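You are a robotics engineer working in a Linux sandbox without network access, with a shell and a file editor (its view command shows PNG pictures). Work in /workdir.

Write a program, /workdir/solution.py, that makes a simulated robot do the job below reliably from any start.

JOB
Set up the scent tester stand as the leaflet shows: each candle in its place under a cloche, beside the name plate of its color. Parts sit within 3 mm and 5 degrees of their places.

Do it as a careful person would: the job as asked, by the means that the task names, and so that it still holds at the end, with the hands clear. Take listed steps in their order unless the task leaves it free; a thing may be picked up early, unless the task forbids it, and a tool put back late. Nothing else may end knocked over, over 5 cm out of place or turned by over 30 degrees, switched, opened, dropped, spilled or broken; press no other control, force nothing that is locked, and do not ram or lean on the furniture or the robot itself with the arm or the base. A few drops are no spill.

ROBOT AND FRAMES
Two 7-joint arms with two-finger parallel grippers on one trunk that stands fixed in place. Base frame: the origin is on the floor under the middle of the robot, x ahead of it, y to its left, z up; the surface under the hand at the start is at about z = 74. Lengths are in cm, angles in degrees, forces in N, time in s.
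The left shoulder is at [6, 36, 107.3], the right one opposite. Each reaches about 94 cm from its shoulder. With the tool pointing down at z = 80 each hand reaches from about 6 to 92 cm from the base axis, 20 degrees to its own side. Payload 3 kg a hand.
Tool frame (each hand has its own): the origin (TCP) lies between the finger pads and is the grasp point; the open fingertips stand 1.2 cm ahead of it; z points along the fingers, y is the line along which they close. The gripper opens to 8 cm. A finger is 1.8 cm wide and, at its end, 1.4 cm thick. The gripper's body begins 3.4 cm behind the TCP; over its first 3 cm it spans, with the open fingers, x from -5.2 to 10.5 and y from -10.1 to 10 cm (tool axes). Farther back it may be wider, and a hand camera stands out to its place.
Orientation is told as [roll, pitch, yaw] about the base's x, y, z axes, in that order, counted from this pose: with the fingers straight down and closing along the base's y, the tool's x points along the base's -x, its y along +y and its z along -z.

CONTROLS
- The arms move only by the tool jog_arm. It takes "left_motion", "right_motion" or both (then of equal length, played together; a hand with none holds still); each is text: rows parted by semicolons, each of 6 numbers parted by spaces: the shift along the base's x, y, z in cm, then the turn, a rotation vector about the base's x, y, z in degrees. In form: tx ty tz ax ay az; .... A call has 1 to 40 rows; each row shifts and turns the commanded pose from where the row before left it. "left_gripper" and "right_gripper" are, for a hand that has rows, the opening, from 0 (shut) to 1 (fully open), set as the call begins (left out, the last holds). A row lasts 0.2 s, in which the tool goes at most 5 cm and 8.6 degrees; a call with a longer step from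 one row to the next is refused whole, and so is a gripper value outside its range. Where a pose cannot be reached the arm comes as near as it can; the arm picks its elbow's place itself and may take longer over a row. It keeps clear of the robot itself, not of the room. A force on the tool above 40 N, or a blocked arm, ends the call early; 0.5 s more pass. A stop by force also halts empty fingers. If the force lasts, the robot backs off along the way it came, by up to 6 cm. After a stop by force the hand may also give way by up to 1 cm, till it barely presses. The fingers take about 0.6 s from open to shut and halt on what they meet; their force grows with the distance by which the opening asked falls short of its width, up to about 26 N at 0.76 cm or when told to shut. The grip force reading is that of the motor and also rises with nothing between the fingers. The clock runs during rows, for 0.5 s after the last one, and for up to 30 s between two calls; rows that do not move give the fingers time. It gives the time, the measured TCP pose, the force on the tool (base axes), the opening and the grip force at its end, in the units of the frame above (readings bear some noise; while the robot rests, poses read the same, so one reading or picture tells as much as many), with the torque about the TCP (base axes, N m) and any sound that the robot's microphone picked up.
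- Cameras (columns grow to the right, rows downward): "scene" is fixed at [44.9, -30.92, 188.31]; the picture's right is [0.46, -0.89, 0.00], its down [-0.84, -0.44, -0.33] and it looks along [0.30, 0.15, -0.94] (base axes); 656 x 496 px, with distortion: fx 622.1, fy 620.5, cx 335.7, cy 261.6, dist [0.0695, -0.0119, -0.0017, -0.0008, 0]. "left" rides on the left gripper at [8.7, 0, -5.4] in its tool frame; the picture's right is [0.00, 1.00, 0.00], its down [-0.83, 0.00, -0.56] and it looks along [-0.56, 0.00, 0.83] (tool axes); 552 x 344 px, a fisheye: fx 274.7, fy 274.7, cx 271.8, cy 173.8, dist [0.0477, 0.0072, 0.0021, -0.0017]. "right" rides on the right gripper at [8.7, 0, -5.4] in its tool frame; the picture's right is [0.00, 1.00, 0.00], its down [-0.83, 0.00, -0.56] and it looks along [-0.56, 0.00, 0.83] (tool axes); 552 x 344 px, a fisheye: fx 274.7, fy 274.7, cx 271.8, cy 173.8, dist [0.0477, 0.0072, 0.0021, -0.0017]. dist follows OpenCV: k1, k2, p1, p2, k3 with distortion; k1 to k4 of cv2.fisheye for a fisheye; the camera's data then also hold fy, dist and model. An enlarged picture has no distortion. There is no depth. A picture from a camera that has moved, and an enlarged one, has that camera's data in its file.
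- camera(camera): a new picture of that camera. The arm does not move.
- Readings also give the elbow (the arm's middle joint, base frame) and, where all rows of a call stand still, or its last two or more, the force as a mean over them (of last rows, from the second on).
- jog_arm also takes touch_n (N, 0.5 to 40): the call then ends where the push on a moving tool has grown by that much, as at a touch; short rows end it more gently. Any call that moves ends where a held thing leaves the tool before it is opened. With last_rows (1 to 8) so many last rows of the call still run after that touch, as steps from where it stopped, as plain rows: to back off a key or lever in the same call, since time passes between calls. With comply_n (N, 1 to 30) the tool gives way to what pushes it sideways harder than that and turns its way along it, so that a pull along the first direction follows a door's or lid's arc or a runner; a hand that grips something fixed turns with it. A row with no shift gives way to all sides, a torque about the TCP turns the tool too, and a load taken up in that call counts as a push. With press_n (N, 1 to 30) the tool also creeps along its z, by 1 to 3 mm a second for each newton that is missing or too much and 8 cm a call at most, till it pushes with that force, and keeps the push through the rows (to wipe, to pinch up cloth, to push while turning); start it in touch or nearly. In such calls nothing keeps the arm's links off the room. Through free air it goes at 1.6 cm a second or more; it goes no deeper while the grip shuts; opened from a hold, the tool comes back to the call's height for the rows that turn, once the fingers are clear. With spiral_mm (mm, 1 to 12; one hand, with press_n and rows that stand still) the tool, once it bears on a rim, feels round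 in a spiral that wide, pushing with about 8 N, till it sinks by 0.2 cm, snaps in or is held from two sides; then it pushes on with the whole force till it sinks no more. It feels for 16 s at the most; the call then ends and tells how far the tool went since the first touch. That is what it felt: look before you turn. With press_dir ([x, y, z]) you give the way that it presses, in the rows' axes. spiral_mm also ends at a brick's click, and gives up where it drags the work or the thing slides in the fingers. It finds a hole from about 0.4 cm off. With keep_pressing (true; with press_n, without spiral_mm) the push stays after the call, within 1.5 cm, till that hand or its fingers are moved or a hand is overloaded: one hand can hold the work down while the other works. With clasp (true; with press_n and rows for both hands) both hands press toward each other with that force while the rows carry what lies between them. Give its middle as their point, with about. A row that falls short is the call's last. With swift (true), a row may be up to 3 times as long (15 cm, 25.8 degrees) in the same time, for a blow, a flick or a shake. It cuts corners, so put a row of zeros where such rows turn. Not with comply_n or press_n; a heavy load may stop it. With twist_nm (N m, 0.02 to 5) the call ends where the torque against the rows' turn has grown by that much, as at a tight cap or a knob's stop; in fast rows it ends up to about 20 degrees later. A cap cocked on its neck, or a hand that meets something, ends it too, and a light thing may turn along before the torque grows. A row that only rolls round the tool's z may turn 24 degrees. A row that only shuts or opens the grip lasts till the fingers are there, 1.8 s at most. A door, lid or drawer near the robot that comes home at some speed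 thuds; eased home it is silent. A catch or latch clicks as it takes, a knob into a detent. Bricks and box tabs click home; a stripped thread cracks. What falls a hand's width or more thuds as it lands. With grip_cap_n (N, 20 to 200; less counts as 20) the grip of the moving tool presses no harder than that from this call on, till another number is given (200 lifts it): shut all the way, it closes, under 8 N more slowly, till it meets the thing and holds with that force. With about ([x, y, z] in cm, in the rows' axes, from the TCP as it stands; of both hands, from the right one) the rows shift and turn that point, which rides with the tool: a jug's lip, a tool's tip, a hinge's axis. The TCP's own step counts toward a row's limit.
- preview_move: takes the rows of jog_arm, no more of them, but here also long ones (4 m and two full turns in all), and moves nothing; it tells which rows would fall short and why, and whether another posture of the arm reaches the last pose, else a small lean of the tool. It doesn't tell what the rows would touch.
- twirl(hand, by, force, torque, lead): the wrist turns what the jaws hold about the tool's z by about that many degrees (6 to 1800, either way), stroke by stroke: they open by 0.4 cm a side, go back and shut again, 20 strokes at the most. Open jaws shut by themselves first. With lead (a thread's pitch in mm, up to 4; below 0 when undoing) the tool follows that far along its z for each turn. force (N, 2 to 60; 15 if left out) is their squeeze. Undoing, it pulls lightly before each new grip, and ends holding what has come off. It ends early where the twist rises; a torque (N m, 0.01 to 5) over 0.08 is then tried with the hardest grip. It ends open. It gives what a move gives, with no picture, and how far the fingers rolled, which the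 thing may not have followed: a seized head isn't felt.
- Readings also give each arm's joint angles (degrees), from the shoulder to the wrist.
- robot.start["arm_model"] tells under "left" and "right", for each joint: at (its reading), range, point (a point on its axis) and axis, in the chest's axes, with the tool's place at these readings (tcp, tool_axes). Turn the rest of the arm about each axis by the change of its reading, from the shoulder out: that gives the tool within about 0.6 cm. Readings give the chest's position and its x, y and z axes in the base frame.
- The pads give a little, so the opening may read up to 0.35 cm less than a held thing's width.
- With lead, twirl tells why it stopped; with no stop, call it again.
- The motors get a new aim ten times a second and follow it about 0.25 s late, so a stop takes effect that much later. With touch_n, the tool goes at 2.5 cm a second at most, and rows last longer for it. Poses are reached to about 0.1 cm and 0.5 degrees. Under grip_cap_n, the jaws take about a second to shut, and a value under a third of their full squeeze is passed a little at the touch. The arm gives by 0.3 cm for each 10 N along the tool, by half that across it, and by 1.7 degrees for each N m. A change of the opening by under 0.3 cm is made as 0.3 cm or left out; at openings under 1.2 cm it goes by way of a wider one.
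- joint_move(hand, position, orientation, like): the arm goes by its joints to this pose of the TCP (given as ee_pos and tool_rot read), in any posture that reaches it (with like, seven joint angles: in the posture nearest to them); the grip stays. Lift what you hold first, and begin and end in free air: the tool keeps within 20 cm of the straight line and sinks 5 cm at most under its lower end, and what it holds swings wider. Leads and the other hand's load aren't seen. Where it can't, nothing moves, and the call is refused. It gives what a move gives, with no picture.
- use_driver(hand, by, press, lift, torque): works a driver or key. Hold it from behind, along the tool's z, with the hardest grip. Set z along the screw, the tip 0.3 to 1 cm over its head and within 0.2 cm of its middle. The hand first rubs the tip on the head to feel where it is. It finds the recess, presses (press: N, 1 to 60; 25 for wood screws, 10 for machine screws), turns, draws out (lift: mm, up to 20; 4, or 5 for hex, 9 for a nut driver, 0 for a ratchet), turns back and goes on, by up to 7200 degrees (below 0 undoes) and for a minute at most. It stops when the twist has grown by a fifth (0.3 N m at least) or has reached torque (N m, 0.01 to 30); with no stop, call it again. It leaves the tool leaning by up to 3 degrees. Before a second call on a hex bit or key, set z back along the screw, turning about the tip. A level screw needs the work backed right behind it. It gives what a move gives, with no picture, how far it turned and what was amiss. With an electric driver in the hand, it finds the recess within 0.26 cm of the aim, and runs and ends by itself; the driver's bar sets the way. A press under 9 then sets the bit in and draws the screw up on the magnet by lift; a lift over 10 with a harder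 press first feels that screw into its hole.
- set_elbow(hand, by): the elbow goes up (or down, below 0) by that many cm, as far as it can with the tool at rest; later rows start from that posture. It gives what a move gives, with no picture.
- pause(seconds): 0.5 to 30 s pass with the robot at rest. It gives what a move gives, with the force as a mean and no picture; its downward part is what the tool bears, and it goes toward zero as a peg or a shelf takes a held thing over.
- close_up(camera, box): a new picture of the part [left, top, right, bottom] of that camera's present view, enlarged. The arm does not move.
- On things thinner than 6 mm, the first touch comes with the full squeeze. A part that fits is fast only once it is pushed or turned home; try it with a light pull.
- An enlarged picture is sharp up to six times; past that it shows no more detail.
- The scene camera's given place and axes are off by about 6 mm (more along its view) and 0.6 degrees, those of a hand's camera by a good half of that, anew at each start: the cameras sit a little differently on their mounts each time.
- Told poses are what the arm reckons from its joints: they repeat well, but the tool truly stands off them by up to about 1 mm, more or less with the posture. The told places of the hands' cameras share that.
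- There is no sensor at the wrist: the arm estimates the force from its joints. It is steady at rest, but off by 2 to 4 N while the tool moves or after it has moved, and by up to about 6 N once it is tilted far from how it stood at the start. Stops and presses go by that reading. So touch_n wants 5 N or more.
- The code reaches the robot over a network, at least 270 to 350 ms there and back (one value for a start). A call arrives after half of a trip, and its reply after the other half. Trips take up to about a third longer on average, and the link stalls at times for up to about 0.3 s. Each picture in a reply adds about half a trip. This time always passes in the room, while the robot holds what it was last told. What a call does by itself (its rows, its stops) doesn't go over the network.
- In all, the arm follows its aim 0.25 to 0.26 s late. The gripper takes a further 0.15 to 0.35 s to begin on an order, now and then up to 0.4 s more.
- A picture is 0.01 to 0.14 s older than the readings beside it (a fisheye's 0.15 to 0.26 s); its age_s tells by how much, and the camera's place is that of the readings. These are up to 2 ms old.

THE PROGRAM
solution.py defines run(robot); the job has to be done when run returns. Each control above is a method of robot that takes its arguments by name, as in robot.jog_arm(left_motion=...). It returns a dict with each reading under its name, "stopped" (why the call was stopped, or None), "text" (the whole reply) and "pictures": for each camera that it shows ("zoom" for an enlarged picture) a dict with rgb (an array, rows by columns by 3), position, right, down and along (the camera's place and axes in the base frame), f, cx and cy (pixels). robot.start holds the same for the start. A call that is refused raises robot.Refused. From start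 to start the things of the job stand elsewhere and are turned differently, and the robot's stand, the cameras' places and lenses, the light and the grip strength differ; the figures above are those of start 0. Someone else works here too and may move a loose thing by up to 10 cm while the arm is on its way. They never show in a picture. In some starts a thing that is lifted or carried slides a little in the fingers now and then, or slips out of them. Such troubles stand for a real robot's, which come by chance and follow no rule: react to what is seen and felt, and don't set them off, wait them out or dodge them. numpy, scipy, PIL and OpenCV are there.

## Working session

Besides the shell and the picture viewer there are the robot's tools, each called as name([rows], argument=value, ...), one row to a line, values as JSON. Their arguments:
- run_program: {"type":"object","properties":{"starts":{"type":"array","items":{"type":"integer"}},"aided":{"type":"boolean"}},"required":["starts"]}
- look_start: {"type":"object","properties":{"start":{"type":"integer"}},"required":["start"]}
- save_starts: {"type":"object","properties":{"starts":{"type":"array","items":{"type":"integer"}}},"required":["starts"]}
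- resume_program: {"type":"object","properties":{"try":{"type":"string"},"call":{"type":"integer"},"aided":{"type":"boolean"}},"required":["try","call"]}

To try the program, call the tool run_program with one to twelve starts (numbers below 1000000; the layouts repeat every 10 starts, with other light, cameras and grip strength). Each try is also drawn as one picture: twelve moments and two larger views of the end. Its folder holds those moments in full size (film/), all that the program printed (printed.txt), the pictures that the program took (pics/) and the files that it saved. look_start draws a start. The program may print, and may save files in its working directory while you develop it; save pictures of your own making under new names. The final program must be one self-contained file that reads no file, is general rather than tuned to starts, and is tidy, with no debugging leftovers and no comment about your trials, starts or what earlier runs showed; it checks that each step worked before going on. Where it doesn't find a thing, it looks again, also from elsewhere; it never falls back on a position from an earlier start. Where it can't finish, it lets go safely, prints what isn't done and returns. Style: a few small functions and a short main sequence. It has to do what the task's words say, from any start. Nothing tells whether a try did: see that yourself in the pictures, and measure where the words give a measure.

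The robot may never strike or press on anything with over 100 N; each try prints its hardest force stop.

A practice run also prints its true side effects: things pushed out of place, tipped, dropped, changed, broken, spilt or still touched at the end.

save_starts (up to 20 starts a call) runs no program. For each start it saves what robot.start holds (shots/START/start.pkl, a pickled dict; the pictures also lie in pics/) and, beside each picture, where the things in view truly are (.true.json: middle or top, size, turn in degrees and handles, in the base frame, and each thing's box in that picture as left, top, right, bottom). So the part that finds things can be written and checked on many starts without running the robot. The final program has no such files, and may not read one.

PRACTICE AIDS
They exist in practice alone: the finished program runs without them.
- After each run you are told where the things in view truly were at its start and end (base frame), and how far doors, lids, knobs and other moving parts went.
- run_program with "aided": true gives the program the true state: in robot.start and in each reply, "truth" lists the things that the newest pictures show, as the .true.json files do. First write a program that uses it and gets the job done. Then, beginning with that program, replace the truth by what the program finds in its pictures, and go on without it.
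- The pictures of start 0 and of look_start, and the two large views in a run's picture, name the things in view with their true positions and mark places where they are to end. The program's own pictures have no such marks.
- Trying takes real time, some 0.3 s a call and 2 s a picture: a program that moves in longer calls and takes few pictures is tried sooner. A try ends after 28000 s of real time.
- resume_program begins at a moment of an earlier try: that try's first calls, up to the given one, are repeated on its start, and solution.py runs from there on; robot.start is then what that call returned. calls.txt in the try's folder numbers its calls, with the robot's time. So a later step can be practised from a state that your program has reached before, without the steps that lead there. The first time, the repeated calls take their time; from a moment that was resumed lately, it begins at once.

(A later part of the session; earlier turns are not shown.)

```bash
cd /workdir; cat src/a_geo.py src/b_fit.py
```

```text
"""Sets up the scent tester stand with two arms and their hand cameras. Lengths in cm, angles in degrees."""
from collections import namedtuple
from contextlib import suppress
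from functools import lru_cache
from itertools import product

import cv2
import numpy as np
from scipy.spatial.transform import Rotation

# ---------------------------------------------------------------- poses

HANDS = ("left", "right")
UP = np.array([0.0, 0.0, 1.0])
DOWN = np.diag([-1.0, 1.0, -1.0])  # the tool's axes with its fingers straight down


def rot(axes, angles):
    return Rotation.from_euler(axes, angles, degrees=True).as_matrix()


def pose(place=(0, 0, 0), axes=np.eye(3)):
    T = np.eye(4)
    T[:3, :3], T[:3, 3] = axes, place
    return T


def flat(x, y, z, yaw=0.0):
    return pose((x, y, z), rot("z", yaw))


def twist(step):
    """The pose for a shift and a rotation vector."""
    return pose(step[:3], Rotation.from_rotvec(step[3:], degrees=True).as_matrix())


def shifted(T, by):
    return pose(T[:3, 3] + by, T[:3, :3])


def between(A, B):
    """Shift and rotation vector, in base axes, that take pose A to pose B."""
    return np.r_[B[:3, 3] - A[:3, 3], Rotation.from_matrix(B[:3, :3] @ A[:3, :3].T).as_rotvec(degrees=True)]


def moved(T, step):
    return pose(T[:3, 3] + step[:3], twist(step)[:3, :3] @ T[:3, :3])


def apply(T, points):
    return np.asarray(points) @ T[:3, :3].T + T[:3, 3]


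def yaw_of(T):
    return np.degrees(np.arctan2(T[1, 0], T[0, 0]))


def norm(v):
    return np.linalg.norm(v, axis=-1)


def unit(v):
    return v / (norm(v)[..., None] + 1e-12)


inv = np.linalg.inv

# ---------------------------------------------------------------- the kit
# A part's origin is the middle of its foot; seen from the stand's front, x runs right, y back and z up.
# A solid is a row: middle, half sizes, 1 if it is an upright cylinder.


def block(x, y, z):
    lo, hi = np.transpose([x, y, z])
    return np.r_[(lo + hi) / 2, (hi - lo) / 2, 0]


def drum(radius, z):
    return np.r_[0, 0, np.mean(z), radius, radius, (z[1] - z[0]) / 2, 1]


def loop(points):
    return list(zip(points, np.roll(points, -1, axis=0)))


def oblong(x, y, z, dx, dy):
    return np.array([(x + a * dx / 2, y + b * dy / 2, z) for a, b in ((-1, -1), (1, -1), (1, 1), (-1, 1))])


def ring(x, y, z, radius, n=20):
    a = np.arange(n) * 2 * np.pi / n
    radius *= 1 + (np.pi / n) ** 2 / 3
    return np.c_[x + radius * np.cos(a), y + radius * np.sin(a), np.full(n, z)]


def prism(outline, by):
    outline = np.array(outline, float)
    return loop(outline) + loop(outline + by) + list(zip(outline, outline + by))


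def lathe(profile):
    """Points and normals of the surface that a profile of (radius, height) sweeps about z."""
    (r, z), (dr, dz) = ((profile[1:] + profile[:-1]) / 2).T, unit(np.diff(profile, axis=0)).T
    out = unit(ring(0, 0, 0, 1, 72))[:, None]
    return [(a[:, None] * out + b[:, None] * UP).reshape(-1, 3) for a, b in ((r, z), (dz, -dr))]


def arc(z, radius, rise, first, last):
    a = np.radians(np.linspace(first, last, 28))
    return np.c_[radius * np.cos(a), z + rise * np.sin(a)]


class Shape:
    """Solids, which hide things and are kept clear of, and edges and round faces, which are fitted to pictures."""

    def __init__(self, solids, lines=(), profile=(), piece=1.2, faint=0.05):
        self.solids, self.faint = np.array(solids), faint
        self.skin = lathe(np.reshape(profile, (-1, 2)))
        self.pieces = []
        for a, b in lines:
            cuts = np.linspace(a, b, int(np.ceil(norm(b - a) / piece)) + 1)
            self.pieces += zip(cuts[:-1], cuts[1:])
        self.pieces = np.reshape(self.pieces, (-1, 2, 3))


def slab(dx, dy, dz, marks=(), piece=1.2):
    lines = prism(oblong(0, 0, 0, dx, dy), (0, 0, dz)) + [line for mark in marks for line in loop(mark)]
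    return Shape([block((-dx / 2, dx / 2), (-dy / 2, dy / 2), (0, dz))], lines, piece=piece)


def pot(radius, height, rings):
    lines = [line for r, z in [(radius, 0), (radius, height), *rings] for line in loop(ring(0, 0, z, r))]
    return Shape([drum(radius, (0, height))], lines, np.linspace((radius, 0), (radius, height), 8))


GROOVE = np.array([12.0, 2.2, 0.5])  # where the right side's foot stands in the base
WELL = np.array([0.0, -8.6, 0.6])  # where the cup stands in the base
LEDGE = (0, -10.1, 1.6)  # where the base has room for the header to wait
STEPS = ((0, -5.0, 4.0), (0, 1.72, 8.8))  # where the tiers lie on a side
NOTCH = (0, 6.6, 14.9)  # where the header's foot is on a side
SLOT = np.array([2.8, 0, 0.4])  # where the right plate stands in a tier
DISH = np.array([8.3, 0, 0.6])  # where the right candle stands in a tier

SIDE_OUTLINE = [(-8, 0), (-8, 4), (-6.07, 4), (-6.07, 5.4), (-3.95, 5.4), (-3.95, 4), (-1.44, 4), (-1.44, 8.8),
                (0.67, 8.8), (0.67, 10.2), (2.78, 10.2), (2.78, 8.8), (5.1, 8.8), (5.1, 18), (6.2, 18),
                (6.2, 16.3), (7, 16.3), (7, 18), (8, 18), (8, 0)]
HEADER_OUTLINE = [(-13.5, 4.6), (-13.5, 0), (-12.5, 0), (-12.5, 1.4), (-11.5, 1.4), (-11.5, 0), (11.5, 0), (11.5, 1.4),
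                  (12.5, 1.4), (12.5, 0), (13.5, 0), (13.5, 4.6)]
LABEL = [(-2, 1.95), (2, 1.95), (2, 3.4), (-2, 3.4)]
SHAPES = {
    "base": slab(28, 22.4, 1.6, [oblong(x, GROOVE[1], 1.6, 1, 16.1) for x in (-12, 12)]
                 + [ring(0, WELL[1], 1.6, 1.9)], piece=2.0),
    "side": Shape([block((-0.45, 0.45), y, (0, z)) for y, z in (
        ((-8, 8), 4), ((-6.07, -3.95), 5.4), ((-1.44, 8), 8.8), ((0.67, 2.78), 10.2), ((5.1, 8), 16.3),
        ((5.1, 6.2), 18), ((7, 8), 18))], prism([(-0.45, y, z) for y, z in SIDE_OUTLINE], (0.9, 0, 0))),
    "tier": slab(27, 5.8, 1.2, [mark for s in (-1, 1) for mark in (
        oblong(12 * s, 0, 1.2, 1, 2.3), oblong(SLOT[0] * s, 0, 1.2, 4.5, 0.44), ring(DISH[0] * s, 0, 1.2, 2, 16))]),
    "header": Shape(slab(27, 0.6, 4.6).solids, prism([(x, -0.3, z) for x, z in HEADER_OUTLINE], (0, 0.6, 0))),
    "plate": slab(4.4, 0.3, 4, [np.insert(LABEL, 1, y, axis=1) for y in (-0.15, 0.15)], piece=0.7),
    "candle": pot(1.9, 2.4, [(1.83, 2.4), (1.9, 0.72), (1.9, 1.92)]),
    "cup": pot(1.8, 3, [(1.53, 3)]),
    "cloche": Shape([drum(2.45, (0, 3.8)), drum(2, (3.8, 4.4)), drum(1.3, (4.4, 4.85)), drum(0.77, (4.85, 6.55))],
                    loop(ring(0, 0, 0, 2.3, 24)),
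                    np.r_[np.linspace((2.41, 0), (2.41, 2.8), 9), arc(3.08, 2.41, 1.72, 0, 80),
                          arc(5.85, 0.76, 0.76, -55, 90)], faint=0.03),
    "side rack": slab(10, 18, 1.4),
    "plate rack": slab(12.6, 7.6, 1.2),
    "header rack": slab(28.4, 3.2, 1.6),
    "table": Shape([block((-99, 99), (-99, 99), (-9, 0))]),
}
LYING = {  # how these lie once they have fallen over, with their top toward +y; the cloche rests on its knob
    "plate": pose((0, -2, 0.15), rot("x", -90)), "candle": pose((0, -1.2, 1.9), rot("x", -90)),
    "cloche": pose((0, -2.87, 3.55), rot("x", -118))}


def lies(T):
    return T[2, 2] < 0.7


def resting(kind, T):
    return LYING[kind] if lies(T) else np.eye(4)


def posture(kind, T):
    return f"lying {kind}" if lies(T) else kind


class Part:
    def __init__(self, kind, T=None, colour=None, shape=None):
        self.kind, self.T, self.colour = kind, T, colour
        self.shape = shape or SHAPES[kind]
        self.name = f"{colour} {kind}" if colour else kind
        self.round = kind in ("candle", "cloche", "cup")
        self.clear = kind == "cloche"
        self.route = []  # where it was last lifted from, and where it was bound

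    def points(self, T=None):
        return apply(self.T if T is None else T, np.r_[self.shape.pieces[:, 0], self.shape.skin[0][::41]])


class Solids:
    """The solids of some parts, as they stand."""

    def __init__(self, parts):
        rows = [(apply(p.T, s[:3]), p.T[:3, :3], s[3:6], s[6]) for p in parts for s in p.shape.solids]
        self.middle, self.axes, self.half, self.round = (np.array(column) for column in zip(*rows))

    def local(self, points):
        return (np.reshape(points, (1, -1, 3)) - self.middle[:, None]) @ self.axes

    def distances(self, points):
        """Signed distance from each solid to each point."""
        p = self.local(points)
        q = np.abs(p) - self.half[:, None]
        drums = self.round > 0
        q[drums, :, 0] = np.hypot(p[drums, :, 0], p[drums, :, 1]) - self.half[drums, :1]
        q[drums, :, 1] = -99
        return norm(np.maximum(q, 0)) + np.minimum(q.max(-1), 0)

    def distance(self, points):
        return self.distances(points).min(0)

    def room(self, balls):
        """The room between each solid and some balls."""
        return (self.distances(balls[:, :3]) - balls[:, 3]).min(1)

    def hide(self, eye, points, shrink=0.03):
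        """Which points lie behind a solid, seen from the eye."""
        start = self.local(eye)
        ray = self.local(points) - start + 1e-9
        half = self.half[:, None] - shrink
        a, b = (-half - start) / ray, (half - start) / ray
        enter, leave = np.minimum(a, b).max(-1), np.maximum(a, b).min(-1)
        square, lead = (ray[..., :2] ** 2).sum(-1), -(ray * start)[..., :2].sum(-1)
        root = np.sqrt(np.maximum(lead ** 2 - square * ((start[..., :2] ** 2).sum(-1) - half[..., 0] ** 2), 0))
        drums = self.round[:, None] > 0
        enter = np.where(drums, np.maximum(enter, (lead - root) / square), enter)
        leave = np.where(drums, np.minimum(leave, (lead + root) / square), leave)
        return ((0 < enter) & (enter < leave) & (enter < 1)).any(0)


# ---------------------------------------------------------------- fitting the kit's edges to pictures


class View:
    """A picture, the pose T of its camera, and the hands that may hide things in it."""

    def __init__(self, hand, picture, mount=np.eye(4), screens=()):
        self.hand, self.lens, self.screens = hand, picture, list(screens)
        self.told = pose(picture["position"], np.transpose([picture[k] for k in ("right", "down", "along")]))
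        self.T = self.told @ mount
        self.image = cv2.GaussianBlur(picture["rgb"].astype(np.float32), (0, 0), 0.8)

    def project(self, points):
        lens, p = self.lens, apply(inv(self.T), points)
        if lens.get("model") == "fisheye":
            r = norm(p[..., :2]) + 1e-9
            t = np.arctan2(r, p[..., 2])
            scale = t * np.polyval([*lens["dist"][::-1], 1], np.minimum(t * t, 1.7)) / r
        else:
            scale = 1 / np.maximum(p[..., 2], 1e-3)
        return p[..., :2] * scale[..., None] * [lens["f"], lens.get("fy", lens["f"])] + [lens["cx"], lens["cy"]]

    def holds(self, pixels, margin=3):
        return ((pixels > margin) & (pixels < np.array(self.image.shape[1::-1]) - 1 - margin)).all(-1)

    def sample(self, pixels, image=None):
        image = self.image if image is None else image
        rows = np.clip(pixels, -9, 9999).astype(np.float32).reshape(len(pixels), -1, 2)
        values = cv2.remap(image, rows, None, cv2.INTER_LINEAR, borderMode=cv2.BORDER_REPLICATE)
        return values.reshape(pixels.shape[:-1] + image.shape[2:])


def outline(part, eye):
    """Short pieces of a part's edges, and of its round faces where they turn away from the eye."""
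    points, normals = part.shape.skin
    rays = unit(points - apply(inv(part.T), eye))
    grazing = np.flatnonzero(np.abs((rays * normals).sum(-1)) < 0.06)
    grazing = grazing[np.unique(np.round(points[grazing] / 0.5), axis=0, return_index=True)[1]]
    along = 0.2 * np.cross(normals[grazing], rays[grazing])
    return apply(part.T, np.r_[part.shape.pieces, np.stack([points[grazing] - along, points[grazing] + along], 1)])


def insight(view, part, solids):
    """How firmly the edges that a view would show fix a part's place, as a matrix."""
    eye = view.T[:3, 3]
    pieces = outline(part, eye)
    middle = pieces.mean(1)
    shown = view.holds(view.project(middle)) & ~solids.hide(eye, middle)
    across = np.cross(pieces[:, 1] - pieces[:, 0], unit(middle - eye))[shown]
    return across.T @ unit(across)


def find_edges(view, part, solids, reach):
    """For each piece in sight: its middle, the direction across it, and the offsets and strengths of edges near it."""
    pieces = outline(part, view.T[:3, 3])
    ends = view.project(pieces)
    shown = view.holds(ends).all(-1) & (norm(ends[:, 1] - ends[:, 0]) > 1.5)
    shown[shown] = ~solids.hide(view.T[:3, 3], pieces[shown].mean(1))
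    if not shown.any():
        return np.zeros((0, 3)), np.zeros((0, 3)), np.zeros((0, PEAKS)), np.zeros((0, PEAKS))
    pieces, middle = pieces[shown], pieces[shown].mean(1)
    line = view.project(np.linspace(pieces[:, 0], pieces[:, 1], 9, axis=1)[:, 1:-1])
    normal = unit(line[:, -1] - line[:, 0]) @ [[0, 1], [-1, 0]]
    slope = ((view.project(middle[:, None] + 0.01 * np.eye(3)) - view.project(middle)[:, None]) * normal[:, None]).sum(-1)
    scale = 100 * norm(slope)[:, None]
    width = int(reach * np.median(scale)) + PEAKS
    steps = np.arange(-width, width + 1.0)
    profile = view.sample(line[:, :, None] + steps[:, None] * normal[:, None, None]).mean(1)
    change = norm((profile[:, 2:] - profile[:, :-2]) / (profile[:, 2:] + profile[:, :-2] + 30))
    before, here, after = change[:, :-2], change[:, 1:-1], change[:, 2:]
    offset = (steps[2:-2] + (after - before) / (2 * np.maximum(2 * here - before - after, 1e-9))) / scale
    strength = (here > before) * (here >= after) * here ** 2 / (here ** 2 + part.shape.faint ** 2)
    best = np.argsort(-strength / (1 + (offset / reach) ** 2), axis=1)[:, :PEAKS]
    sharp = BLUR / (0.7 * BLUR + 0.35 / scale)
    return middle, sharp * unit(slope), sharp * np.take_along_axis(offset, best, 1), np.take_along_axis(strength, best, 1)


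def best_step(J, offset, strength, so_far, reach, starts):
    """The step that brings most pieces onto edges, by narrowing robust least squares from several starts."""
    steps = np.random.default_rng(0).normal(size=(starts, J.shape[1])) * np.linspace(0, 1.5, starts)[:, None]
    for width in np.geomspace(max(reach / 5, BLUR), BLUR, 10):
        miss = offset - (steps @ J.T)[..., None]
        belief = strength * np.exp(-0.5 * np.minimum(miss / width, 9) ** 2)
        support = belief.sum(-1)
        weight = belief / (support[..., None] + 0.3) / width ** 2
        A = (J.T * weight.sum(-1)[:, None]) @ J + np.eye(J.shape[1])
        steps = np.linalg.solve(A, ((weight * offset).sum(-1) @ J - so_far)[..., None])[..., 0]
    best = np.argmax(np.log(support + 0.3).sum(-1) - 0.5 * norm(steps + so_far) ** 2)
    return steps[best], np.minimum(support[best], 1)


def fit(freedoms, parts, views, others=(), reach=1.0):
    """Moves parts and cameras till the parts' edges lie on those in the views. Gives the share that does, by part.

    A freedom is (things, spread) for things that each move alike in their own axes, or (things, spread, pivot)
    for things that move as one. The spread says how far each shift and turn may be expected to go.
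    """
    so_far = np.zeros(6 * len(freedoms))
    for reach, starts in ((reach, 100), (min(reach, 0.4), 1), (0.2, 1)):
        rows, owners = [], []
        for view in views:
            solids = Solids([part for part in parts if not part.clear] + [*others, *view.screens])
            for part in parts:
                middle, across, offset, strength = find_edges(view, part, solids, reach)
                J = np.zeros((len(middle), len(freedoms), 6))
                for k, (things, spread, *pivot) in enumerate(freedoms):
                    for thing in {part, view} & set(things):
                        T = pivot[0] if pivot else thing.T
                        turn = np.radians(np.cross(middle - T[:3, 3], across))
                        J[:, k] = np.c_[across @ T[:3, :3], turn @ T[:3, :3]] * spread * (1 if thing is part else -1)
                rows.append((J.reshape(len(J), len(so_far)), offset, strength))
                owners += [part] * len(J)
        if not owners:
            return dict.fromkeys(parts, 0.0)
        step, support = best_step(*map(np.concatenate, zip(*rows)), so_far, reach, starts)
        so_far += step
        for (things, spread, *pivot), u in zip(freedoms, step.reshape(-1, 6)):
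            for thing in things:
                T = pivot[0] if pivot else thing.T
                thing.T = T @ twist(u * spread) @ inv(T) @ thing.T
    owned = {part: support[[owner is part for owner in owners]] for part in parts}
    return {part: values.sum() / (len(values) + 4) for part, values in owned.items()}


PEAKS = 6  # edges kept for each piece
BLUR = 0.05  # how far off an edge a piece may lie and still count
```

```bash
cd /workdir; cat src/c_search.py src/d_arm.py
```

```text
# ---------------------------------------------------------------- searching the table

CELL = 0.4
GRID = np.stack(np.meshgrid(np.arange(53, 98, CELL), np.arange(-85, 65, CELL), [0.0], indexing="ij"), -1)[:, :, 0]
TINTS = {  # log of red to green, of blue to green and of green, each against the table's grey
    "base": (0.3, -0.25, -0.6), "tier": (0.2, -0.35, 0.42), "header": (-0.07, -0.1, -0.95),
    "purple": (0.28, 0.42, -0.1), "green": (-0.3, -0.54, 0.15), "yellow": (0.18, -0.95, 0.4), "pink": (0.43, 0.04, 0.1)}
FOOT = {"side": 0.5, "header": 0.6, "plate": 0.6}  # how high these stand in their racks
LEVELS = {"base": [1.5], "tier": [1.1], "candle": [2.3], "header": [2.6, 4.6], "plate": [1.4, 4.3], "lying plate": [0.25]}
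YAWS = {"base": range(0, 180, 4), "tier": range(-90, 90, 3), "side": (-96, -90, -84), "header": range(-108, -71, 6),
        "plate": range(-120, -59, 15), "lying plate": range(0, 90, 10), "lying candle": range(0, 360, 20),
        "lying cloche": range(0, 360, 20)}
ALIKE = {"base": (0, 180), "lying plate": (0, 90, 180, 270)}  # turns that only a close fit tells apart


def in_sight(view, points):
    pixels = view.project(points)
    return pixels, view.holds(pixels) & ~Solids(view.screens).hide(view.T[:3, 3], points).reshape(points.shape[:-1])


def likeness(view, tint, table):
    """For each pixel, how near its colour is to a tint."""
    logs = np.log(view.image + 4)
    pixels, shown = in_sight(view, GRID[::3, ::3] + table * UP)
    samples = view.sample(pixels, logs)[shown]
    grey = samples[np.argsort(np.abs(samples[:, 0] - samples[:, 2]))[:len(samples) // 2]]
    miss = (logs - np.median(grey, 0)) @ [[1, 0, 0], [-1, -1, 1], [0, 1, 0]] - tint
    return np.exp(-0.5 * norm(miss / [0.1, 0.07 + 0.2 * abs(tint[1]), 0.4]) ** 2).astype(np.float32)


def colour_scores(model, views, level, yaws):
    """For each yaw and place, how well a part's colour fills its body and stays out of its surroundings."""
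    images = [likeness(view, TINTS[model.colour or model.kind], level) for view in views]
    steps = np.arange(-45, 46) * CELL
    patch = np.stack(np.meshgrid(steps, steps, [0.0], indexing="ij"), -1)[:, :, 0]
    scores, heights = np.zeros((len(yaws), *GRID.shape[:2])), LEVELS[posture(model.kind, model.T)]
    for height in heights:
        sights = [in_sight(view, GRID + (level + height) * UP) for view in views]
        votes = sum(view.sample(pixels, image) * shown for view, image, (pixels, shown) in zip(views, images, sights))
        votes = votes / (sum(shown for _, shown in sights) + 0.3)
        for score, yaw in zip(scores, yaws):
            away = Solids([Part(model.kind, flat(0, 0, -height, yaw) @ model.T)]).distance(patch).reshape(patch.shape[:2])
            inside, around = away < 0.2, (away > 0.5) & (away < 1.7)
            score += cv2.filter2D(votes, -1, inside / inside.sum() - around / around.sum(), borderType=0)
    return scores / len(heights)


def edge_scores(model, views, level, yaws, area):
    """For each yaw and each place in an area, how well the pictures' edges run along a part's outline."""
    scores, counts = np.zeros((2, len(yaws), *GRID.shape[:2]))
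    for view in views:
        dy, dx = np.gradient(np.log(view.image + 15), axis=(0, 1))
        xx, xy, yy = (cv2.GaussianBlur(a.sum(-1), (0, 0), 0.8) for a in (dx * dx, dx * dy, dy * dy))
        grain = np.dstack([yy - xx, -2 * xy]) / (xx + yy + model.shape.faint ** 2)[..., None]
        shown = in_sight(view, GRID + (level + 3) * UP)[1] & area
        for (k, yaw), i, j in product(enumerate(yaws), *(range(0, size, 20) for size in area.shape)):
            tile = np.s_[i:i + 20, j:j + 20]
            if shown[tile].any():
                middle = GRID[tile].mean((0, 1))
                pieces = outline(Part(model.kind, flat(*middle[:2], level, yaw) @ model.T), view.T[:3, 3])
                run = np.diff(view.project(pieces), axis=1)[:, 0]
                angle, weight = 2 * np.arctan2(run[:, 1], run[:, 0]), shown[tile] * norm(run).sum()
                found = view.sample(view.project(GRID[tile][:, :, None] - middle + pieces.mean(1)), grain)
                scores[k][tile] += weight * (found * np.c_[np.cos(angle), np.sin(angle)]).sum(-1).mean(-1)
                counts[k][tile] += weight
    return scores / (counts + 30)


def search(model, views, level, others, near=None):
    """The likeliest poses, with scores, of a part that rests like the model on the others at some level, near a point."""
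    under, over = (Solids(others).distance(GRID + (level + z) * UP).reshape(GRID.shape[:2]) for z in (-0.3, 1.5))
    area = (under < 0) & (over > 1.3) & (near is None or norm((GRID - near)[..., :2]) < 14)
    name, hits = posture(model.kind, model.T), []
    yaws = YAWS.get(name, [-90])
    scores = colour_scores(model, views, level, yaws) if name in LEVELS else edge_scores(model, views, level, yaws, area)
    scores *= area
    for _ in range(2):
        k, i, j = np.unravel_index(scores.argmax(), scores.shape)
        if scores.max() > 0.15:
            hits += [(flat(*GRID[i, j, :2], level, yaws[k] + turn) @ model.T, scores.max()) for turn in ALIKE.get(name, [0])]
        scores[:, norm(GRID - GRID[i, j]) < 3] = 0
    return hits


# ---------------------------------------------------------------- the arms

SHOULDER = {"left": np.array([6, 36, 107.3]), "right": np.array([6, -36, 107.3])}
UPPER_ARM, FOREARM, SPAN = 32.66, 39.28, 71.6
CAMERA = np.array([8.7, 0, -5.4])  # in the tool's axes
GAZE = np.array([-0.42, 0, 0.907])  # the middle of the camera's view that the fingers leave free


def aimed(place, yaw=0.0, pitch=0.0):
    """A tool pose that points down, or by the pitch away from its camera's side."""
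    return pose(place, rot("yz", (-pitch, yaw)) @ DOWN)


def bearing(T):
    """A tool pose as place, lean and yaw, in which it can be blended with another without winding up the wrist."""
    x, y, z, w = Rotation.from_matrix(T[:3, :3] @ DOWN).as_quat(canonical=True)
    yaw = 2 * np.degrees(np.arctan2(z, w))
    return np.r_[T[:3, 3], Rotation.from_matrix(rot("z", -yaw) @ T[:3, :3] @ DOWN).as_rotvec(degrees=True)[:2], yaw]


def blend(A, B, shares):
    a, b = bearing(A), bearing(B)
    return [pose(c[:3], rot("z", c[5]) @ twist([0, 0, 0, *c[3:5], 0])[:3, :3] @ DOWN)
            for c in a + np.outer(shares, b - a)]


def joints(hand, T):
    """Elbow, wrist centre and the direction from it to the tool's axis, for a raised elbow."""
    z = T[:3, 2]
    forearm = unit(T[:3, 3] - 20.7 * z - SHOULDER[hand])
    for _ in range(3):
        out = unit(forearm - (forearm @ z) * z)
        wrist = T[:3, 3] - 20.7 * z - 8.8 * out
        length, line = norm(wrist - SHOULDER[hand]), unit(wrist - SHOULDER[hand])
        along = min((length ** 2 + UPPER_ARM ** 2 - FOREARM ** 2) / (2 * length), UPPER_ARM)
        elbow = SHOULDER[hand] + along * line + np.sqrt(UPPER_ARM ** 2 - along ** 2) * unit(UP - line[2] * line)
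        forearm = unit(wrist - elbow)
    return elbow, wrist, out


def wrist_turn(hand, T):
    ahead = joints(hand, T)[1] - SHOULDER[hand]
    return abs(bearing(T)[5] - np.degrees(np.arctan2(ahead[1], ahead[0])))


def reaches(hand, T, spare=0.3):
    elbow, wrist, out = joints(hand, T)
    forearm = unit(wrist - elbow)
    return (28 < norm(wrist - SHOULDER[hand]) < SPAN - spare and wrist[0] > 30 and forearm @ T[:3, 2] < 0.95
            and T[:3, 2] @ unit(UP - forearm[2] * forearm) < -0.15 and wrist_turn(hand, T) < 145)


def drawn_in(hand, T):
    """The pose, brought nearer to the shoulder if it is out of reach."""
    for _ in range(4):
        line = joints(hand, T)[1] - SHOULDER[hand]
        T = shifted(T, -max(norm(line) - SPAN, 0) * unit(line * [1, 1, 0]))
    return T


@lru_cache(None)
def gripper(gap):
    """The hand's shape for an opening, and balls (x, y, z, radius) that fill it."""
    fingers = [block((-0.9, 0.9), sorted(side * (gap / 2 + np.array(y))), z) for side in (-1, 1) for y, z in (
        ((0, 1.45), (-0.7, 1.2)), ((1, 2.1), (-1.6, -0.7)), ((1.2, 2.7), (-3.4, -1.6)))]
    body = [block((-2.3, 2.3), (-10.2, 10.2), (-10.5, -3.4)), block((-5.3, -2.3), (-1.9, 1.9), (-8, -4.1)),
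            block((7, 11.3), (-1.5, 1.5), (-8.2, -4.5)), block((2.3, 7), (-1, 1), (-9.5, -7))]
    balls = [(*box[:3] + spot, r) for boxes, r in ((fingers, 0.3), (body, 0.9)) for box in boxes for spot in product(
        *(np.linspace(r - half, half - r, int(np.ceil((half - r) / r)) + 1) for half in box[3:6]))]
    balls += [(0, 0, z, 4.7) for z in (-13, -17, -21)] + [(0, 7, -13, 2.8), (0, -8, -10, 2.2)]
    return Shape(fingers + body + [drum(4.7, (-26, -10.5))]), np.array(balls)


def arm_balls(hand, T, gap):
    """Balls that fill the hand and the arm."""
    elbow, wrist, out = joints(hand, T)
    fork, back = np.cross(T[:3, 2], out), unit(elbow - wrist)
    links = [wrist + a * back + b * fork for a in (0, 6, 12, 18) for b in (0, 7.8)] + [wrist + 4.4 * out]
    links += [*np.linspace(wrist + 22 * back, elbow, 4), *np.linspace(elbow, SHOULDER[hand], 5)]
    balls = gripper(round(gap, 1))[1]
    return np.r_[np.c_[apply(T, balls[:, :3]), balls[:, 3]], np.c_[links, np.full(len(links), 5.4)]]


def apart(balls, others):
    return (norm(balls[:, None, :3] - others[:, :3]) - balls[:, 3:] - others[:, 3]).min()


class Arms:
    def __init__(self, robot):
        self.robot, self.readings = robot, robot.start
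        self.mount = {hand: np.eye(4) for hand in HANDS}  # from a camera's told pose to its true one
        self.lens = {hand: View(hand, robot.start["pictures"][hand]) for hand in HANDS}
        self.seat = {hand: inv(self.tool(hand)) @ self.lens[hand].told for hand in HANDS}

    def tool(self, hand):
        return pose(self.readings[f"{hand}_ee_pos"], rot("xyz", self.readings[f"{hand}_tool_rot"]) @ DOWN)

    def gap(self, hand):
        return self.readings[f"{hand}_finger_gap"]

    def balls(self, hand):
        return arm_balls(hand, self.tool(hand), self.gap(hand))

    def part(self, hand, T=None):
        return Part("hand", self.tool(hand) if T is None else T, shape=gripper(round(max(self.gap(hand), 0), 1))[0])

    def lens_at(self, hand, T):
        """A hand's view, without a new picture, for its tool at a pose."""
        self.lens[hand].T = T @ self.seat[hand] @ self.mount[hand]
        return self.lens[hand]

    def follow(self, hand, poses, gap=None, **options):
        """Takes the tool through the poses, one a row. Tells whether it got to the last without a stop."""
        if gap is not None:
            options[f"{hand}_gripper"] = float(np.clip(gap / 8, 0, 1))
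        poses = [self.tool(hand), *poses]
        rows = [" ".join(f"{v:.4f}" for v in between(A, B)) for A, B in zip(poses, poses[1:])]
        for k in range(0, len(rows), 40):
            self.readings = self.robot.jog_arm(**{f"{hand}_motion": ";".join(rows[k:k + 40])}, **options)
            if self.readings["stopped"]:
                return False
        miss = between(self.tool(hand), poses[-1])
        return norm(miss[:3]) < 0.6 and norm(miss[3:]) < 3

    def glide(self, hand, *stops, pace=3.0, **options):
        """Goes straight from stop to stop, easing in and out, by at most pace cm a row."""
        poses = [self.tool(hand)]
        for stop in stops:
            way = bearing(stop) - bearing(poses[-1])
            rows = int(1.6 * max(norm(way[:3]) / pace, (norm(way[3:5]) + abs(way[5])) / min(8, 4 * pace))) + 1
            poses += blend(poses[-1], stop, np.sin(np.linspace(0, np.pi / 2, rows + 1)[1:]) ** 2)
        return self.follow(hand, [drawn_in(hand, T) for T in poses[1:]], **options)

    def set_gap(self, hand, gap, **options):
        self.follow(hand, [self.tool(hand)] * 7, gap, **options)
        return self.gap(hand)

    def shut(self, hand):
        self.follow(hand, [self.tool(hand)], 0)
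        return self.gap(hand)

    def look(self, hand, at=None):
        """A picture from a hand, enlarged round some points if they are given."""
        screens = [self.part(each) for each in HANDS]
        if at is None:
            return View(hand, self.robot.camera(camera=hand)["pictures"][hand], self.mount[hand], screens)
        lens = self.lens_at(hand, self.tool(hand))
        pixels, size = lens.project(at), np.array(lens.image.shape[1::-1])
        low, high = np.clip(pixels.min(0) - 20, 0, size - 60), np.clip(pixels.max(0) + 20, 60, size)
        reply = self.robot.close_up(camera=hand, box=[int(v) for v in (*low, *high)])
        return View(hand, reply["pictures"]["zoom"], self.mount[hand], screens)
```

```bash
cd /workdir; cat src/e_bench.py src/f_plan.py
```

```text
# ---------------------------------------------------------------- knowing what stands where

HOME = {"left": aimed((56, 55, 108)), "right": aimed((56, -66, 108))}
STATIONS = {"left": (44, 24, 4, -15), "right": (-14, -33, -52, -71)}
OTHER = {"left": "right", "right": "left"}
COLOURS = ("green", "purple", "pink", "yellow")

# How far a pose may be off: shifts along and turns about x, y and z.
LOOSE = np.array([0.5, 0.5, 0.03, 0.1, 0.1, 3])
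RACKED = np.array([0.4, 0.4, 0.05, 0.3, 0.3, 3])
HELD = np.array([0.4, 0.1, 0.4, 1.2, 4, 1])  # in the tool's axes
CLAMPED = np.array([0.4, 0.05, 0.4, 0.2, 4, 0.25])  # the same, for a board that is held by its faces
ASKEW = np.array([0.5, 0.5, 0.3, 3, 3, 4])
FALLEN = np.array([0.5, 0.5, 0.1, 2, 2, 8])
PLACED = np.array([0.2, 0.2, 0.2, 1, 1, 1])
STAND = np.array([0.15, 0.15, 0.08, 0, 0, 0.3])
PLAY = np.array([0.03, 0.03, 0.02, 0.15, 0.15, 0.1])
MOUNT = np.array([0.3, 0.3, 0.4, 0.4, 0.4, 0.4])
SLOP = np.array([0.06, 0.06, 0.06, 0.06, 0.06, 0.06])
GONE, SEEN, SURE = 0.25, 0.35, 0.55  # shares of a part's edges that are found in pictures


class Trouble(Exception):
    """A step went wrong, and may be tried again."""


class Stuck(Exception):
    """The job can't go on."""


def viewing(target, yaw, pitch, distance):
    """The tool pose whose camera looks at a point."""
    T = aimed(target, yaw, pitch)
    return shifted(T, -T[:3, :3] @ (distance * GAZE + CAMERA))


class Bench(Arms):
    def __init__(self, robot):
        super().__init__(robot)
        self.table = 74.0
        self.parts = []  # all that has been found
        self.stand = []  # the base and the parts in place on it
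        self.lost = []  # the parts that have to be looked for again
        self.load = None  # the part that a hand holds, the plan for it, and where to stand it in case of trouble

    def around(self, *without):
        return [Part("table", pose(self.table * UP))] + [part for part in self.parts if part not in without]

    def way(self, hand, T, load=None):
        """Stops on the way to a pose: up, across above everything, and down."""
        here = self.tool(hand)
        points = gripper(8.0)[1][:, :3] if load is None else apply(inv(here), load.points())
        ends = [shifted(P, max(self.table + 22.5 - min(apply(P, points)[:, 2].min(), P[2, 3] - 2), 0) * UP)
                for P in (here, T)]
        return [*ends, T]

    def travel(self, hand, T, load=None, **options):
        """Takes a hand to a pose; an empty one sees to its elbow first, and again if it swings out on the way."""
        for _ in range(2):
            if load is None and self.askew(hand):
                self.unwind(hand)
            there = self.glide(hand, *self.way(hand, T, load), pace=4.5 if load is None else 2.5, **options)
            if load is not None or self.readings["stopped"] or not self.askew(hand):
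                break
        if not there and (self.readings["stopped"] or not self.glide(hand, T) and norm(between(self.tool(hand), T)[:3]) > 2):
            raise Trouble(f"the {hand} hand was held up on its way")

    def askew(self, hand):
        return abs(self.readings[f"{hand}_joint angles"][2]) > 50

    def unwind(self, hand):
        """Gives an arm, well away from the work, the posture that it began in."""
        self.glide(hand, *self.way(hand, HOME[hand]))
        self.readings = self.robot.joint_move(hand=hand, position=HOME[hand][:3, 3].tolist(), orientation=[0, 0, 0],
                                              like=list(self.robot.start[f"{hand}_joint angles"]))

    def go_home(self, hand):
        if norm(between(self.tool(hand), HOME[hand])) > 2:
            self.travel(hand, HOME[hand])

    def visit(self, hand, T, **options):
        self.go_home(OTHER[hand])
        self.travel(hand, drawn_in(hand, T), **options)
        return self.look(hand)

    def overview(self, near=None):
        """Pictures from a row of places over the table, or from those near a point."""
        return [self.visit(hand, aimed((58, y, 106)), gap=8) for hand in HANDS for y in STATIONS[hand]
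                if near is None or abs(y - near[1]) < 30]

    def circle(self, hand, target):
        """Pictures of a point from several sides."""
        turn = 1 if hand == "right" else -1
        return [self.visit(hand, self.way(hand, viewing(target, yaw * turn, pitch, 32))[1], gap=8)
                for yaw, pitch in ((-25, -15), (25, -25), (80, -10), (30, 18))]

    def refit(self, part, views, spread=None, reach=1.2):
        """Fits a part that stands by itself, and gives the share of its edges that is seen."""
        views = sorted(views, key=lambda view: norm(view.T[:3, 3] - part.T[:3, 3]))[:6]
        cameras, movers = [view.T for view in views], self.stand if part in self.stand[:1] else [part]
        if spread is None:
            spread = FALLEN if lies(part.T) else RACKED if part.kind in FOOT else LOOSE
        freedoms = [(movers, spread, pose(part.T[:3, 3]))] + [([view], SLOP) for view in views]
        share = fit(freedoms, [part], views, self.around(part), reach)[part]
        for view, T in zip(views, cameras):
            view.T = T
        return share

    def put(self, part, T):
        """Takes a part to be at a pose; the base takes along what is on it."""
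        for rider in self.stand[1:] if part in self.stand[:1] else ():
            rider.T = T @ inv(part.T) @ rider.T
        part.T = T

    def likeliest(self, part, views, guesses):
        """Fits a part from guesses, each a pose, a weight and maybe a spread, and keeps the best. Gives its share."""
        best = (0, 0, part.T)
        for T, weight, *spread in guesses:
            self.put(part, T)
            share = self.refit(part, views, *spread)
            if share > SEEN and share * weight > best[0]:
                best = (share * weight, share, part.T)
        self.put(part, best[2])
        return best[1]

    def find(self, part, views, near=None):
        """Searches the views for a part, upright or, if it was lifted, fallen over. Gives the share of it that is seen."""
        others, hits = self.around(*self.stand if part in self.stand else [part]), []
        tops = [p for p in others if p.kind in ("base", "tier", "plate rack") and near is not None]
        levels = {self.table} | {round(p.T[2, 3] + 2 * p.shape.solids[0, 5], 1) for p in tops}
        upright = Part(part.kind, pose(FOOT.get(part.kind, 0) * UP), part.colour)
        for level in levels:
            if level == self.table or part.round:
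                hits += search(upright, views, level, [p for p in others if part.round or "rack" not in p.kind], near)
            if part.route and part.kind in LYING:
                hits += search(Part(part.kind, LYING[part.kind], part.colour), views, level, others, near)
        return self.likeliest(part, views, hits)

    def find_again(self, part):
        """Looks for a part where it stood or was bound, then round there, then from farther off, then everywhere."""
        near, solids = part.T[:3, 3] * [1, 1, 0] + self.table * UP, Solids(self.around(part))
        views = self.circle("left" if near[1] > 0 else "right", near)
        rests = [T for T in (part.T, *part.route) if solids.distance(part.points(T)).min() < 0.4]
        guesses = [(T, 1) for T in rests] + [(T, 0.85, ASKEW) for T in rests if part.route]
        best = (0, part.T)
        for attempt in (lambda: self.likeliest(part, views, guesses), lambda: self.find(part, views, near),
                        lambda: self.find(part, views + self.overview(near), near), lambda: self.find(part, self.overview())):
            if best[0] < SURE + 0.13 * (part.kind == "plate"):  # an empty slot looks much like a plate from above
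                best = max(best, (attempt(), part.T), key=lambda found: found[0])
        if not best[0]:
            raise Stuck(f"the {part.name} is not to be seen")
        self.put(part, best[1])
        self.review(views, part)

    def review(self, views, *without):
        """Notes the loose parts that should be in plain sight in the views, and are not."""
        for part in self.around(*self.stand, *without):
            if part.round or part.kind == "tier":
                points, T = part.points(), part.T
                plain = [view for view in views if norm(view.T[:3, 3] - T[:3, 3]) < 38 and np.mean(
                    in_sight(view, points)[1] & ~Solids(self.around(part)).hide(view.T[:3, 3], points + 0.05 * UP)) > 0.8]
                if plain and self.refit(part, plain) < GONE:
                    self.lost.append(part)
                part.T = T

    def add(self, part, views):
        """Finds a part for the first time; if need be with more pictures, which are added to the views."""
        for hand, y in (("right", -45), ("left", 20), ("right", -15), (None, None)):
            if self.find(part, views):
                self.parts.append(part)
                return part
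            if hand:
                views += self.circle(hand, np.array([72, y, self.table + 4]))
        raise Stuck(f"no {part.name} is to be seen")

    def calibrate(self, base, views):
        """Learns from pictures of the base how the cameras sit on the hands, and how high the table is."""
        for hand in HANDS[::-1]:
            views += self.circle(hand, base.T[:3, 3])
        mine = [[view for view in views if view.hand == hand] for hand in HANDS]
        fit([([base], np.array([0.5, 0.5, 0.2, 0, 0, 1]))] + [(group, MOUNT) for group in mine], [base], views, reach=1.5)
        self.mount = {hand: inv(group[0].told) @ group[0].T for hand, group in zip(HANDS, mine)}
        self.table = base.T[2, 3]

    def survey(self):
        """Finds the whole kit, and the racks that hold some of it."""
        views = self.overview()
        self.stand = [self.add(Part("base"), views)]
        self.calibrate(self.stand[0], views)
        for kind, colour in [("tier", None)] * 2 + list(product(["candle"], COLOURS)):
            self.add(Part(kind, colour=colour), views)
        for kind, colours in (("header", [None]), ("side", [None] * 2), ("plate", COLOURS)):
            racked = [self.add(Part(kind, colour=colour), views) for colour in colours]
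            middle = np.mean([part.T for part in racked], 0)
            self.parts.append(Part(f"{kind} rack", flat(*middle[:2, 3], self.table, yaw_of(middle))))
            for part in racked:
                self.refit(part, views)
        for kind in ["cup"] + ["cloche"] * 4:
            self.add(Part(kind), views)

    def kit(self, kind, colour=None):
        return [part for part in self.parts if (part.kind, part.colour) == (kind, colour) and part not in self.stand]

    def viewpoint(self, hand, part, place, tools):
        """Where a hand best sees what the other can't of a part at a place. The other is to take these poses."""
        worker = np.concatenate([arm_balls(OTHER[hand], T, 8) for T in tools])
        worker = worker[worker[:, 3] > 0.5][::2]
        there, solids = Part(part.kind, place), Solids(self.around())
        screens = Solids(self.around(part) + [self.part(OTHER[hand], tools[0])] + [there] * (not part.clear))
        known, options = np.eye(3) + insight(self.lens_at(OTHER[hand], tools[0]), there, screens) / 2, []
        for yaw, pitch, distance in product(range(-120, 121, 20), (10, 25, 40), (25, 33)):
            T = viewing(there.points().mean(0), yaw, pitch, distance)
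            if reaches(hand, T):
                firmness = np.linalg.eigvalsh(known + insight(self.lens_at(hand, T), there, screens))
                options.append((np.log(firmness) @ [1, 0.3, 0] - distance / 50, T))
        for _, T in sorted(options, key=lambda option: -option[0]):
            stops = self.way(hand, T)
            passed = [arm_balls(hand, P, 8) for P in [T, *blend(*stops[:2], (1, 0.75, 0.5, 0.25))]]
            if all(solids.room(balls).min() > 2.5 and apart(balls[::2], worker) > 3 for balls in passed):
                return T
        raise Trouble(f"the {hand} hand has no view of the {part.name}")

    def measure(self, part, hand, supports, spread, *pivot):
        """Fits a part at a hand, and with the other hand's help the parts of the stand that are to bear it."""
        views, freedoms, before = [self.look(hand)], [], part.T
        if supports:
            near = part.points()
            views.append(self.look(OTHER[hand], np.concatenate([near + step for step in np.r_[np.eye(3), -np.eye(3)] * 4])))
            freedoms += [(self.stand, STAND, self.stand[0].T)] + [([view], SLOP) for view in views]
            freedoms += [([support], PLAY) for support in supports if support.kind != "base"]
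        fitted = [part, *supports]
        for widen in (1, 3):
            part.T = before
            shares = fit([([part], spread * widen, *pivot), *freedoms], fitted, views, self.around(*fitted), 1 + widen / 2)
            if shares[part] > SEEN:
                break
        else:
            part.T = before
            raise Trouble(f"the {part.name} is not at the {hand} hand")
        if supports and max(shares[support] for support in supports) < GONE:
            self.lost.append(self.stand[0])
            raise Trouble("the stand is not where it was")
        return shares


# ---------------------------------------------------------------- choosing grips and places

# A hold: the tool's yaw on the part, the width between the pads, their x and y, and the height of the fingertips;
# what it costs, how far the part is let fall into its seat, and the pitches that the tool may have.
Hold = namedtuple("Hold", "yaw width x y tips cost drop pitches", defaults=(0, 0, (0, 10, -10, 18, -18, 25, -25, 30, 35)))
HOLDS = {
    "side": [Hold(90, 0.9, 0, y, 7, (1.7 - y) / 2) for y in (1.7, 0.3)],
    "tier": [Hold(0, 5.8, x, 0, 0.25, abs(x) / 5) for x in (0, -2, 2, -4, 4)],
    "header": [Hold(yaw, 0.6, 0, 0, tips, tips) for yaw in (0, 180) for tips in (1, 2.4)],
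    "plate": [Hold(yaw, width, 0, 0, tips, 1.5 * tips) for yaw, width in ((0, 0.3), (180, 0.3), (90, 4.4))
              for tips in (1.1, 1.8, 2.5)] + [Hold(90, 4.4, 0, 0, 3.45, 7, 0.7)],
    "candle": [Hold(0, 3.8, 0, 0, 0.7)],
    "cloche": [Hold(0, 1.54, 0, 0, 4.9)],
    "cup": [Hold(0, 3.6, 0, 0, 1.2)],
    # The first, slanting hold on a lying plate can bring it to its slot; the others can only turn it.
    "lying plate": [Hold(90, 4.4, 0, 1.95, 0.08, 0, 0.7, [-45, -49])] + [
        Hold(yaw, 4.4 if yaw % 180 else 4, x, y, 0.08, abs(x + y)) for yaw in (0, 90, 180, 270)
        for x, y in ((0, 0), *([(0, -1), (0, 1)] if yaw % 180 else [(-1, 0), (1, 0)]))],
    "lying candle": [Hold(yaw, 3.8, 0, 0, 0.6) for yaw in (90, 270)],
    "lying cloche": [Hold(yaw, 4.82, 0, -0.5, 1.35, pitches=(0, 18, -18, 32, -35, -57)) for yaw in (90, 270)],
}
PINCH = Hold(0, 0.6, 12.2, 0, 2.2, pitches=[0])  # on the near end of a header that is too far off for upright fingers
Plan = namedtuple("Plan", "cost hand hold gap grip start end")  # start and end are turns of the part, in its own axes


def about(point, axis, angle):
    return pose(point) @ pose(axes=rot(axis, angle)) @ pose(-np.array(point))


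def turns(part):
    """The turns that leave a part looking the same."""
    return [flat(0, 0, 0, yaw) for yaw in range(0, 360, 15 if part.round else 180 if part.kind == "tier" else 360)]


def leans():
    """The header as it will lie between leaning pads, which press it a little to the back wall of its rack."""
    return [pose((0, 0.15, 0)) @ about((0, 0, 3.15), "x", angle) for angle in range(12, 30)]


def tilts(part):
    """A round part on the edge of its foot, from where it falls upright."""
    return [turn @ about((0, part.shape.solids[0, 3], 0), "x", -24) for turn in turns(part)]


def above(T, height):
    return shifted(T, height * UP)


def strain(hand, T, gap, solids):
    """What it costs to bring a hand down to a pose and up again; inf if it can't be done."""
    if not reaches(hand, T, 0.1):
        return np.inf
    room = np.inf
    for height in (0, 1.5, 4, 8, 12):
        room = np.minimum(room, solids.room(arm_balls(hand, drawn_in(hand, above(T, height)), gap)))
        if room.min() < 0.04:
            return np.inf
    return (np.maximum(1 - room, 0) ** 2).sum() + wrist_turn(hand, T) / 300 + (not reaches(hand, T, 0.35))


def easiest(hand, T, options, grip, gap, solids):
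    """Of some turns of a part at a pose, the one at which a grip costs least, and that cost."""
    costs = [strain(hand, T @ turn @ grip, gap, solids) + 30 * (1 - turn[2, 2]) for turn in options]
    return options[np.argmin(costs)], min(costs)


def takes(bench, part, start, without=()):
    """The ways to take a part that stands at a pose, the easiest first."""
    far = part.kind == "header" and start[0, 3] > 88
    solids, found = Solids(bench.around(part, *without) + [Part(part.kind, start)]), []
    holds, rest = [PINCH] if far else HOLDS[posture(part.kind, start)], resting(part.kind, start)
    for hand, (hold, pitch) in product(HANDS, [(hold, pitch) for hold in holds for pitch in hold.pitches]):
        height = hold.tips + 1.2 * np.cos(np.radians(pitch)) + 0.9 * abs(np.sin(np.radians(pitch)))
        grip = inv(rest) @ aimed((hold.x, hold.y, height), hold.yaw, pitch)
        gap = max(hold.width + 0.8, 2.5 if far else 2)
        turn, cost = easiest(hand, start, leans() if far else turns(part), grip, gap, solids)
        if cost < np.inf:
            found.append(Plan(cost + hold.cost + abs(pitch) / 15, hand, hold, gap, grip, turn, None))
    return sorted(found, key=lambda plan: plan.cost)


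def plan_move(bench, part, ways, end):
    """Of some ways to take a part, the easiest to bring it to a pose with, or None."""
    best, options = None, tilts(part) if part.round and lies(part.T) and not lies(end) else turns(part)
    for plan in ways:
        if best is None or plan.cost < best.cost:
            T = above(end, plan.hold.drop)
            turn, cost = easiest(plan.hand, T, options, plan.grip, plan.gap, Solids(bench.around(part)))
            if plan.cost + cost < (best.cost if best else np.inf):
                best = plan._replace(cost=plan.cost + cost, end=turn)
    return best


def free_places(bench, part, rest, keep_off=()):
    """Poses on the table with room all round for a part that rests in some way, the nearest first."""
    middle, solids = bench.stand[0].T[1, 3], Solids([*bench.around(part)[1:], *keep_off])
    places, yaws = [], [0] if part.round and not lies(rest) else [0, 180, -90]
    for x, y, yaw in product(range(59, 80, 3), np.arange(-58, 56, 2) + middle, yaws):
        T = flat(x, y, bench.table, yaw) @ rest
        points = part.points(T)[::3]
        room = solids.distance(points).min()
        if room > 2 and points[:, 0].min() > 56 and np.abs(points[:, 1] - middle).max() < 62:
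            places.append((norm(T[:2, 3] - part.T[:2, 3]) - 10 * min(room, 6), T))
    return [T for _, T in sorted(places, key=lambda place: place[0])][::4]
```

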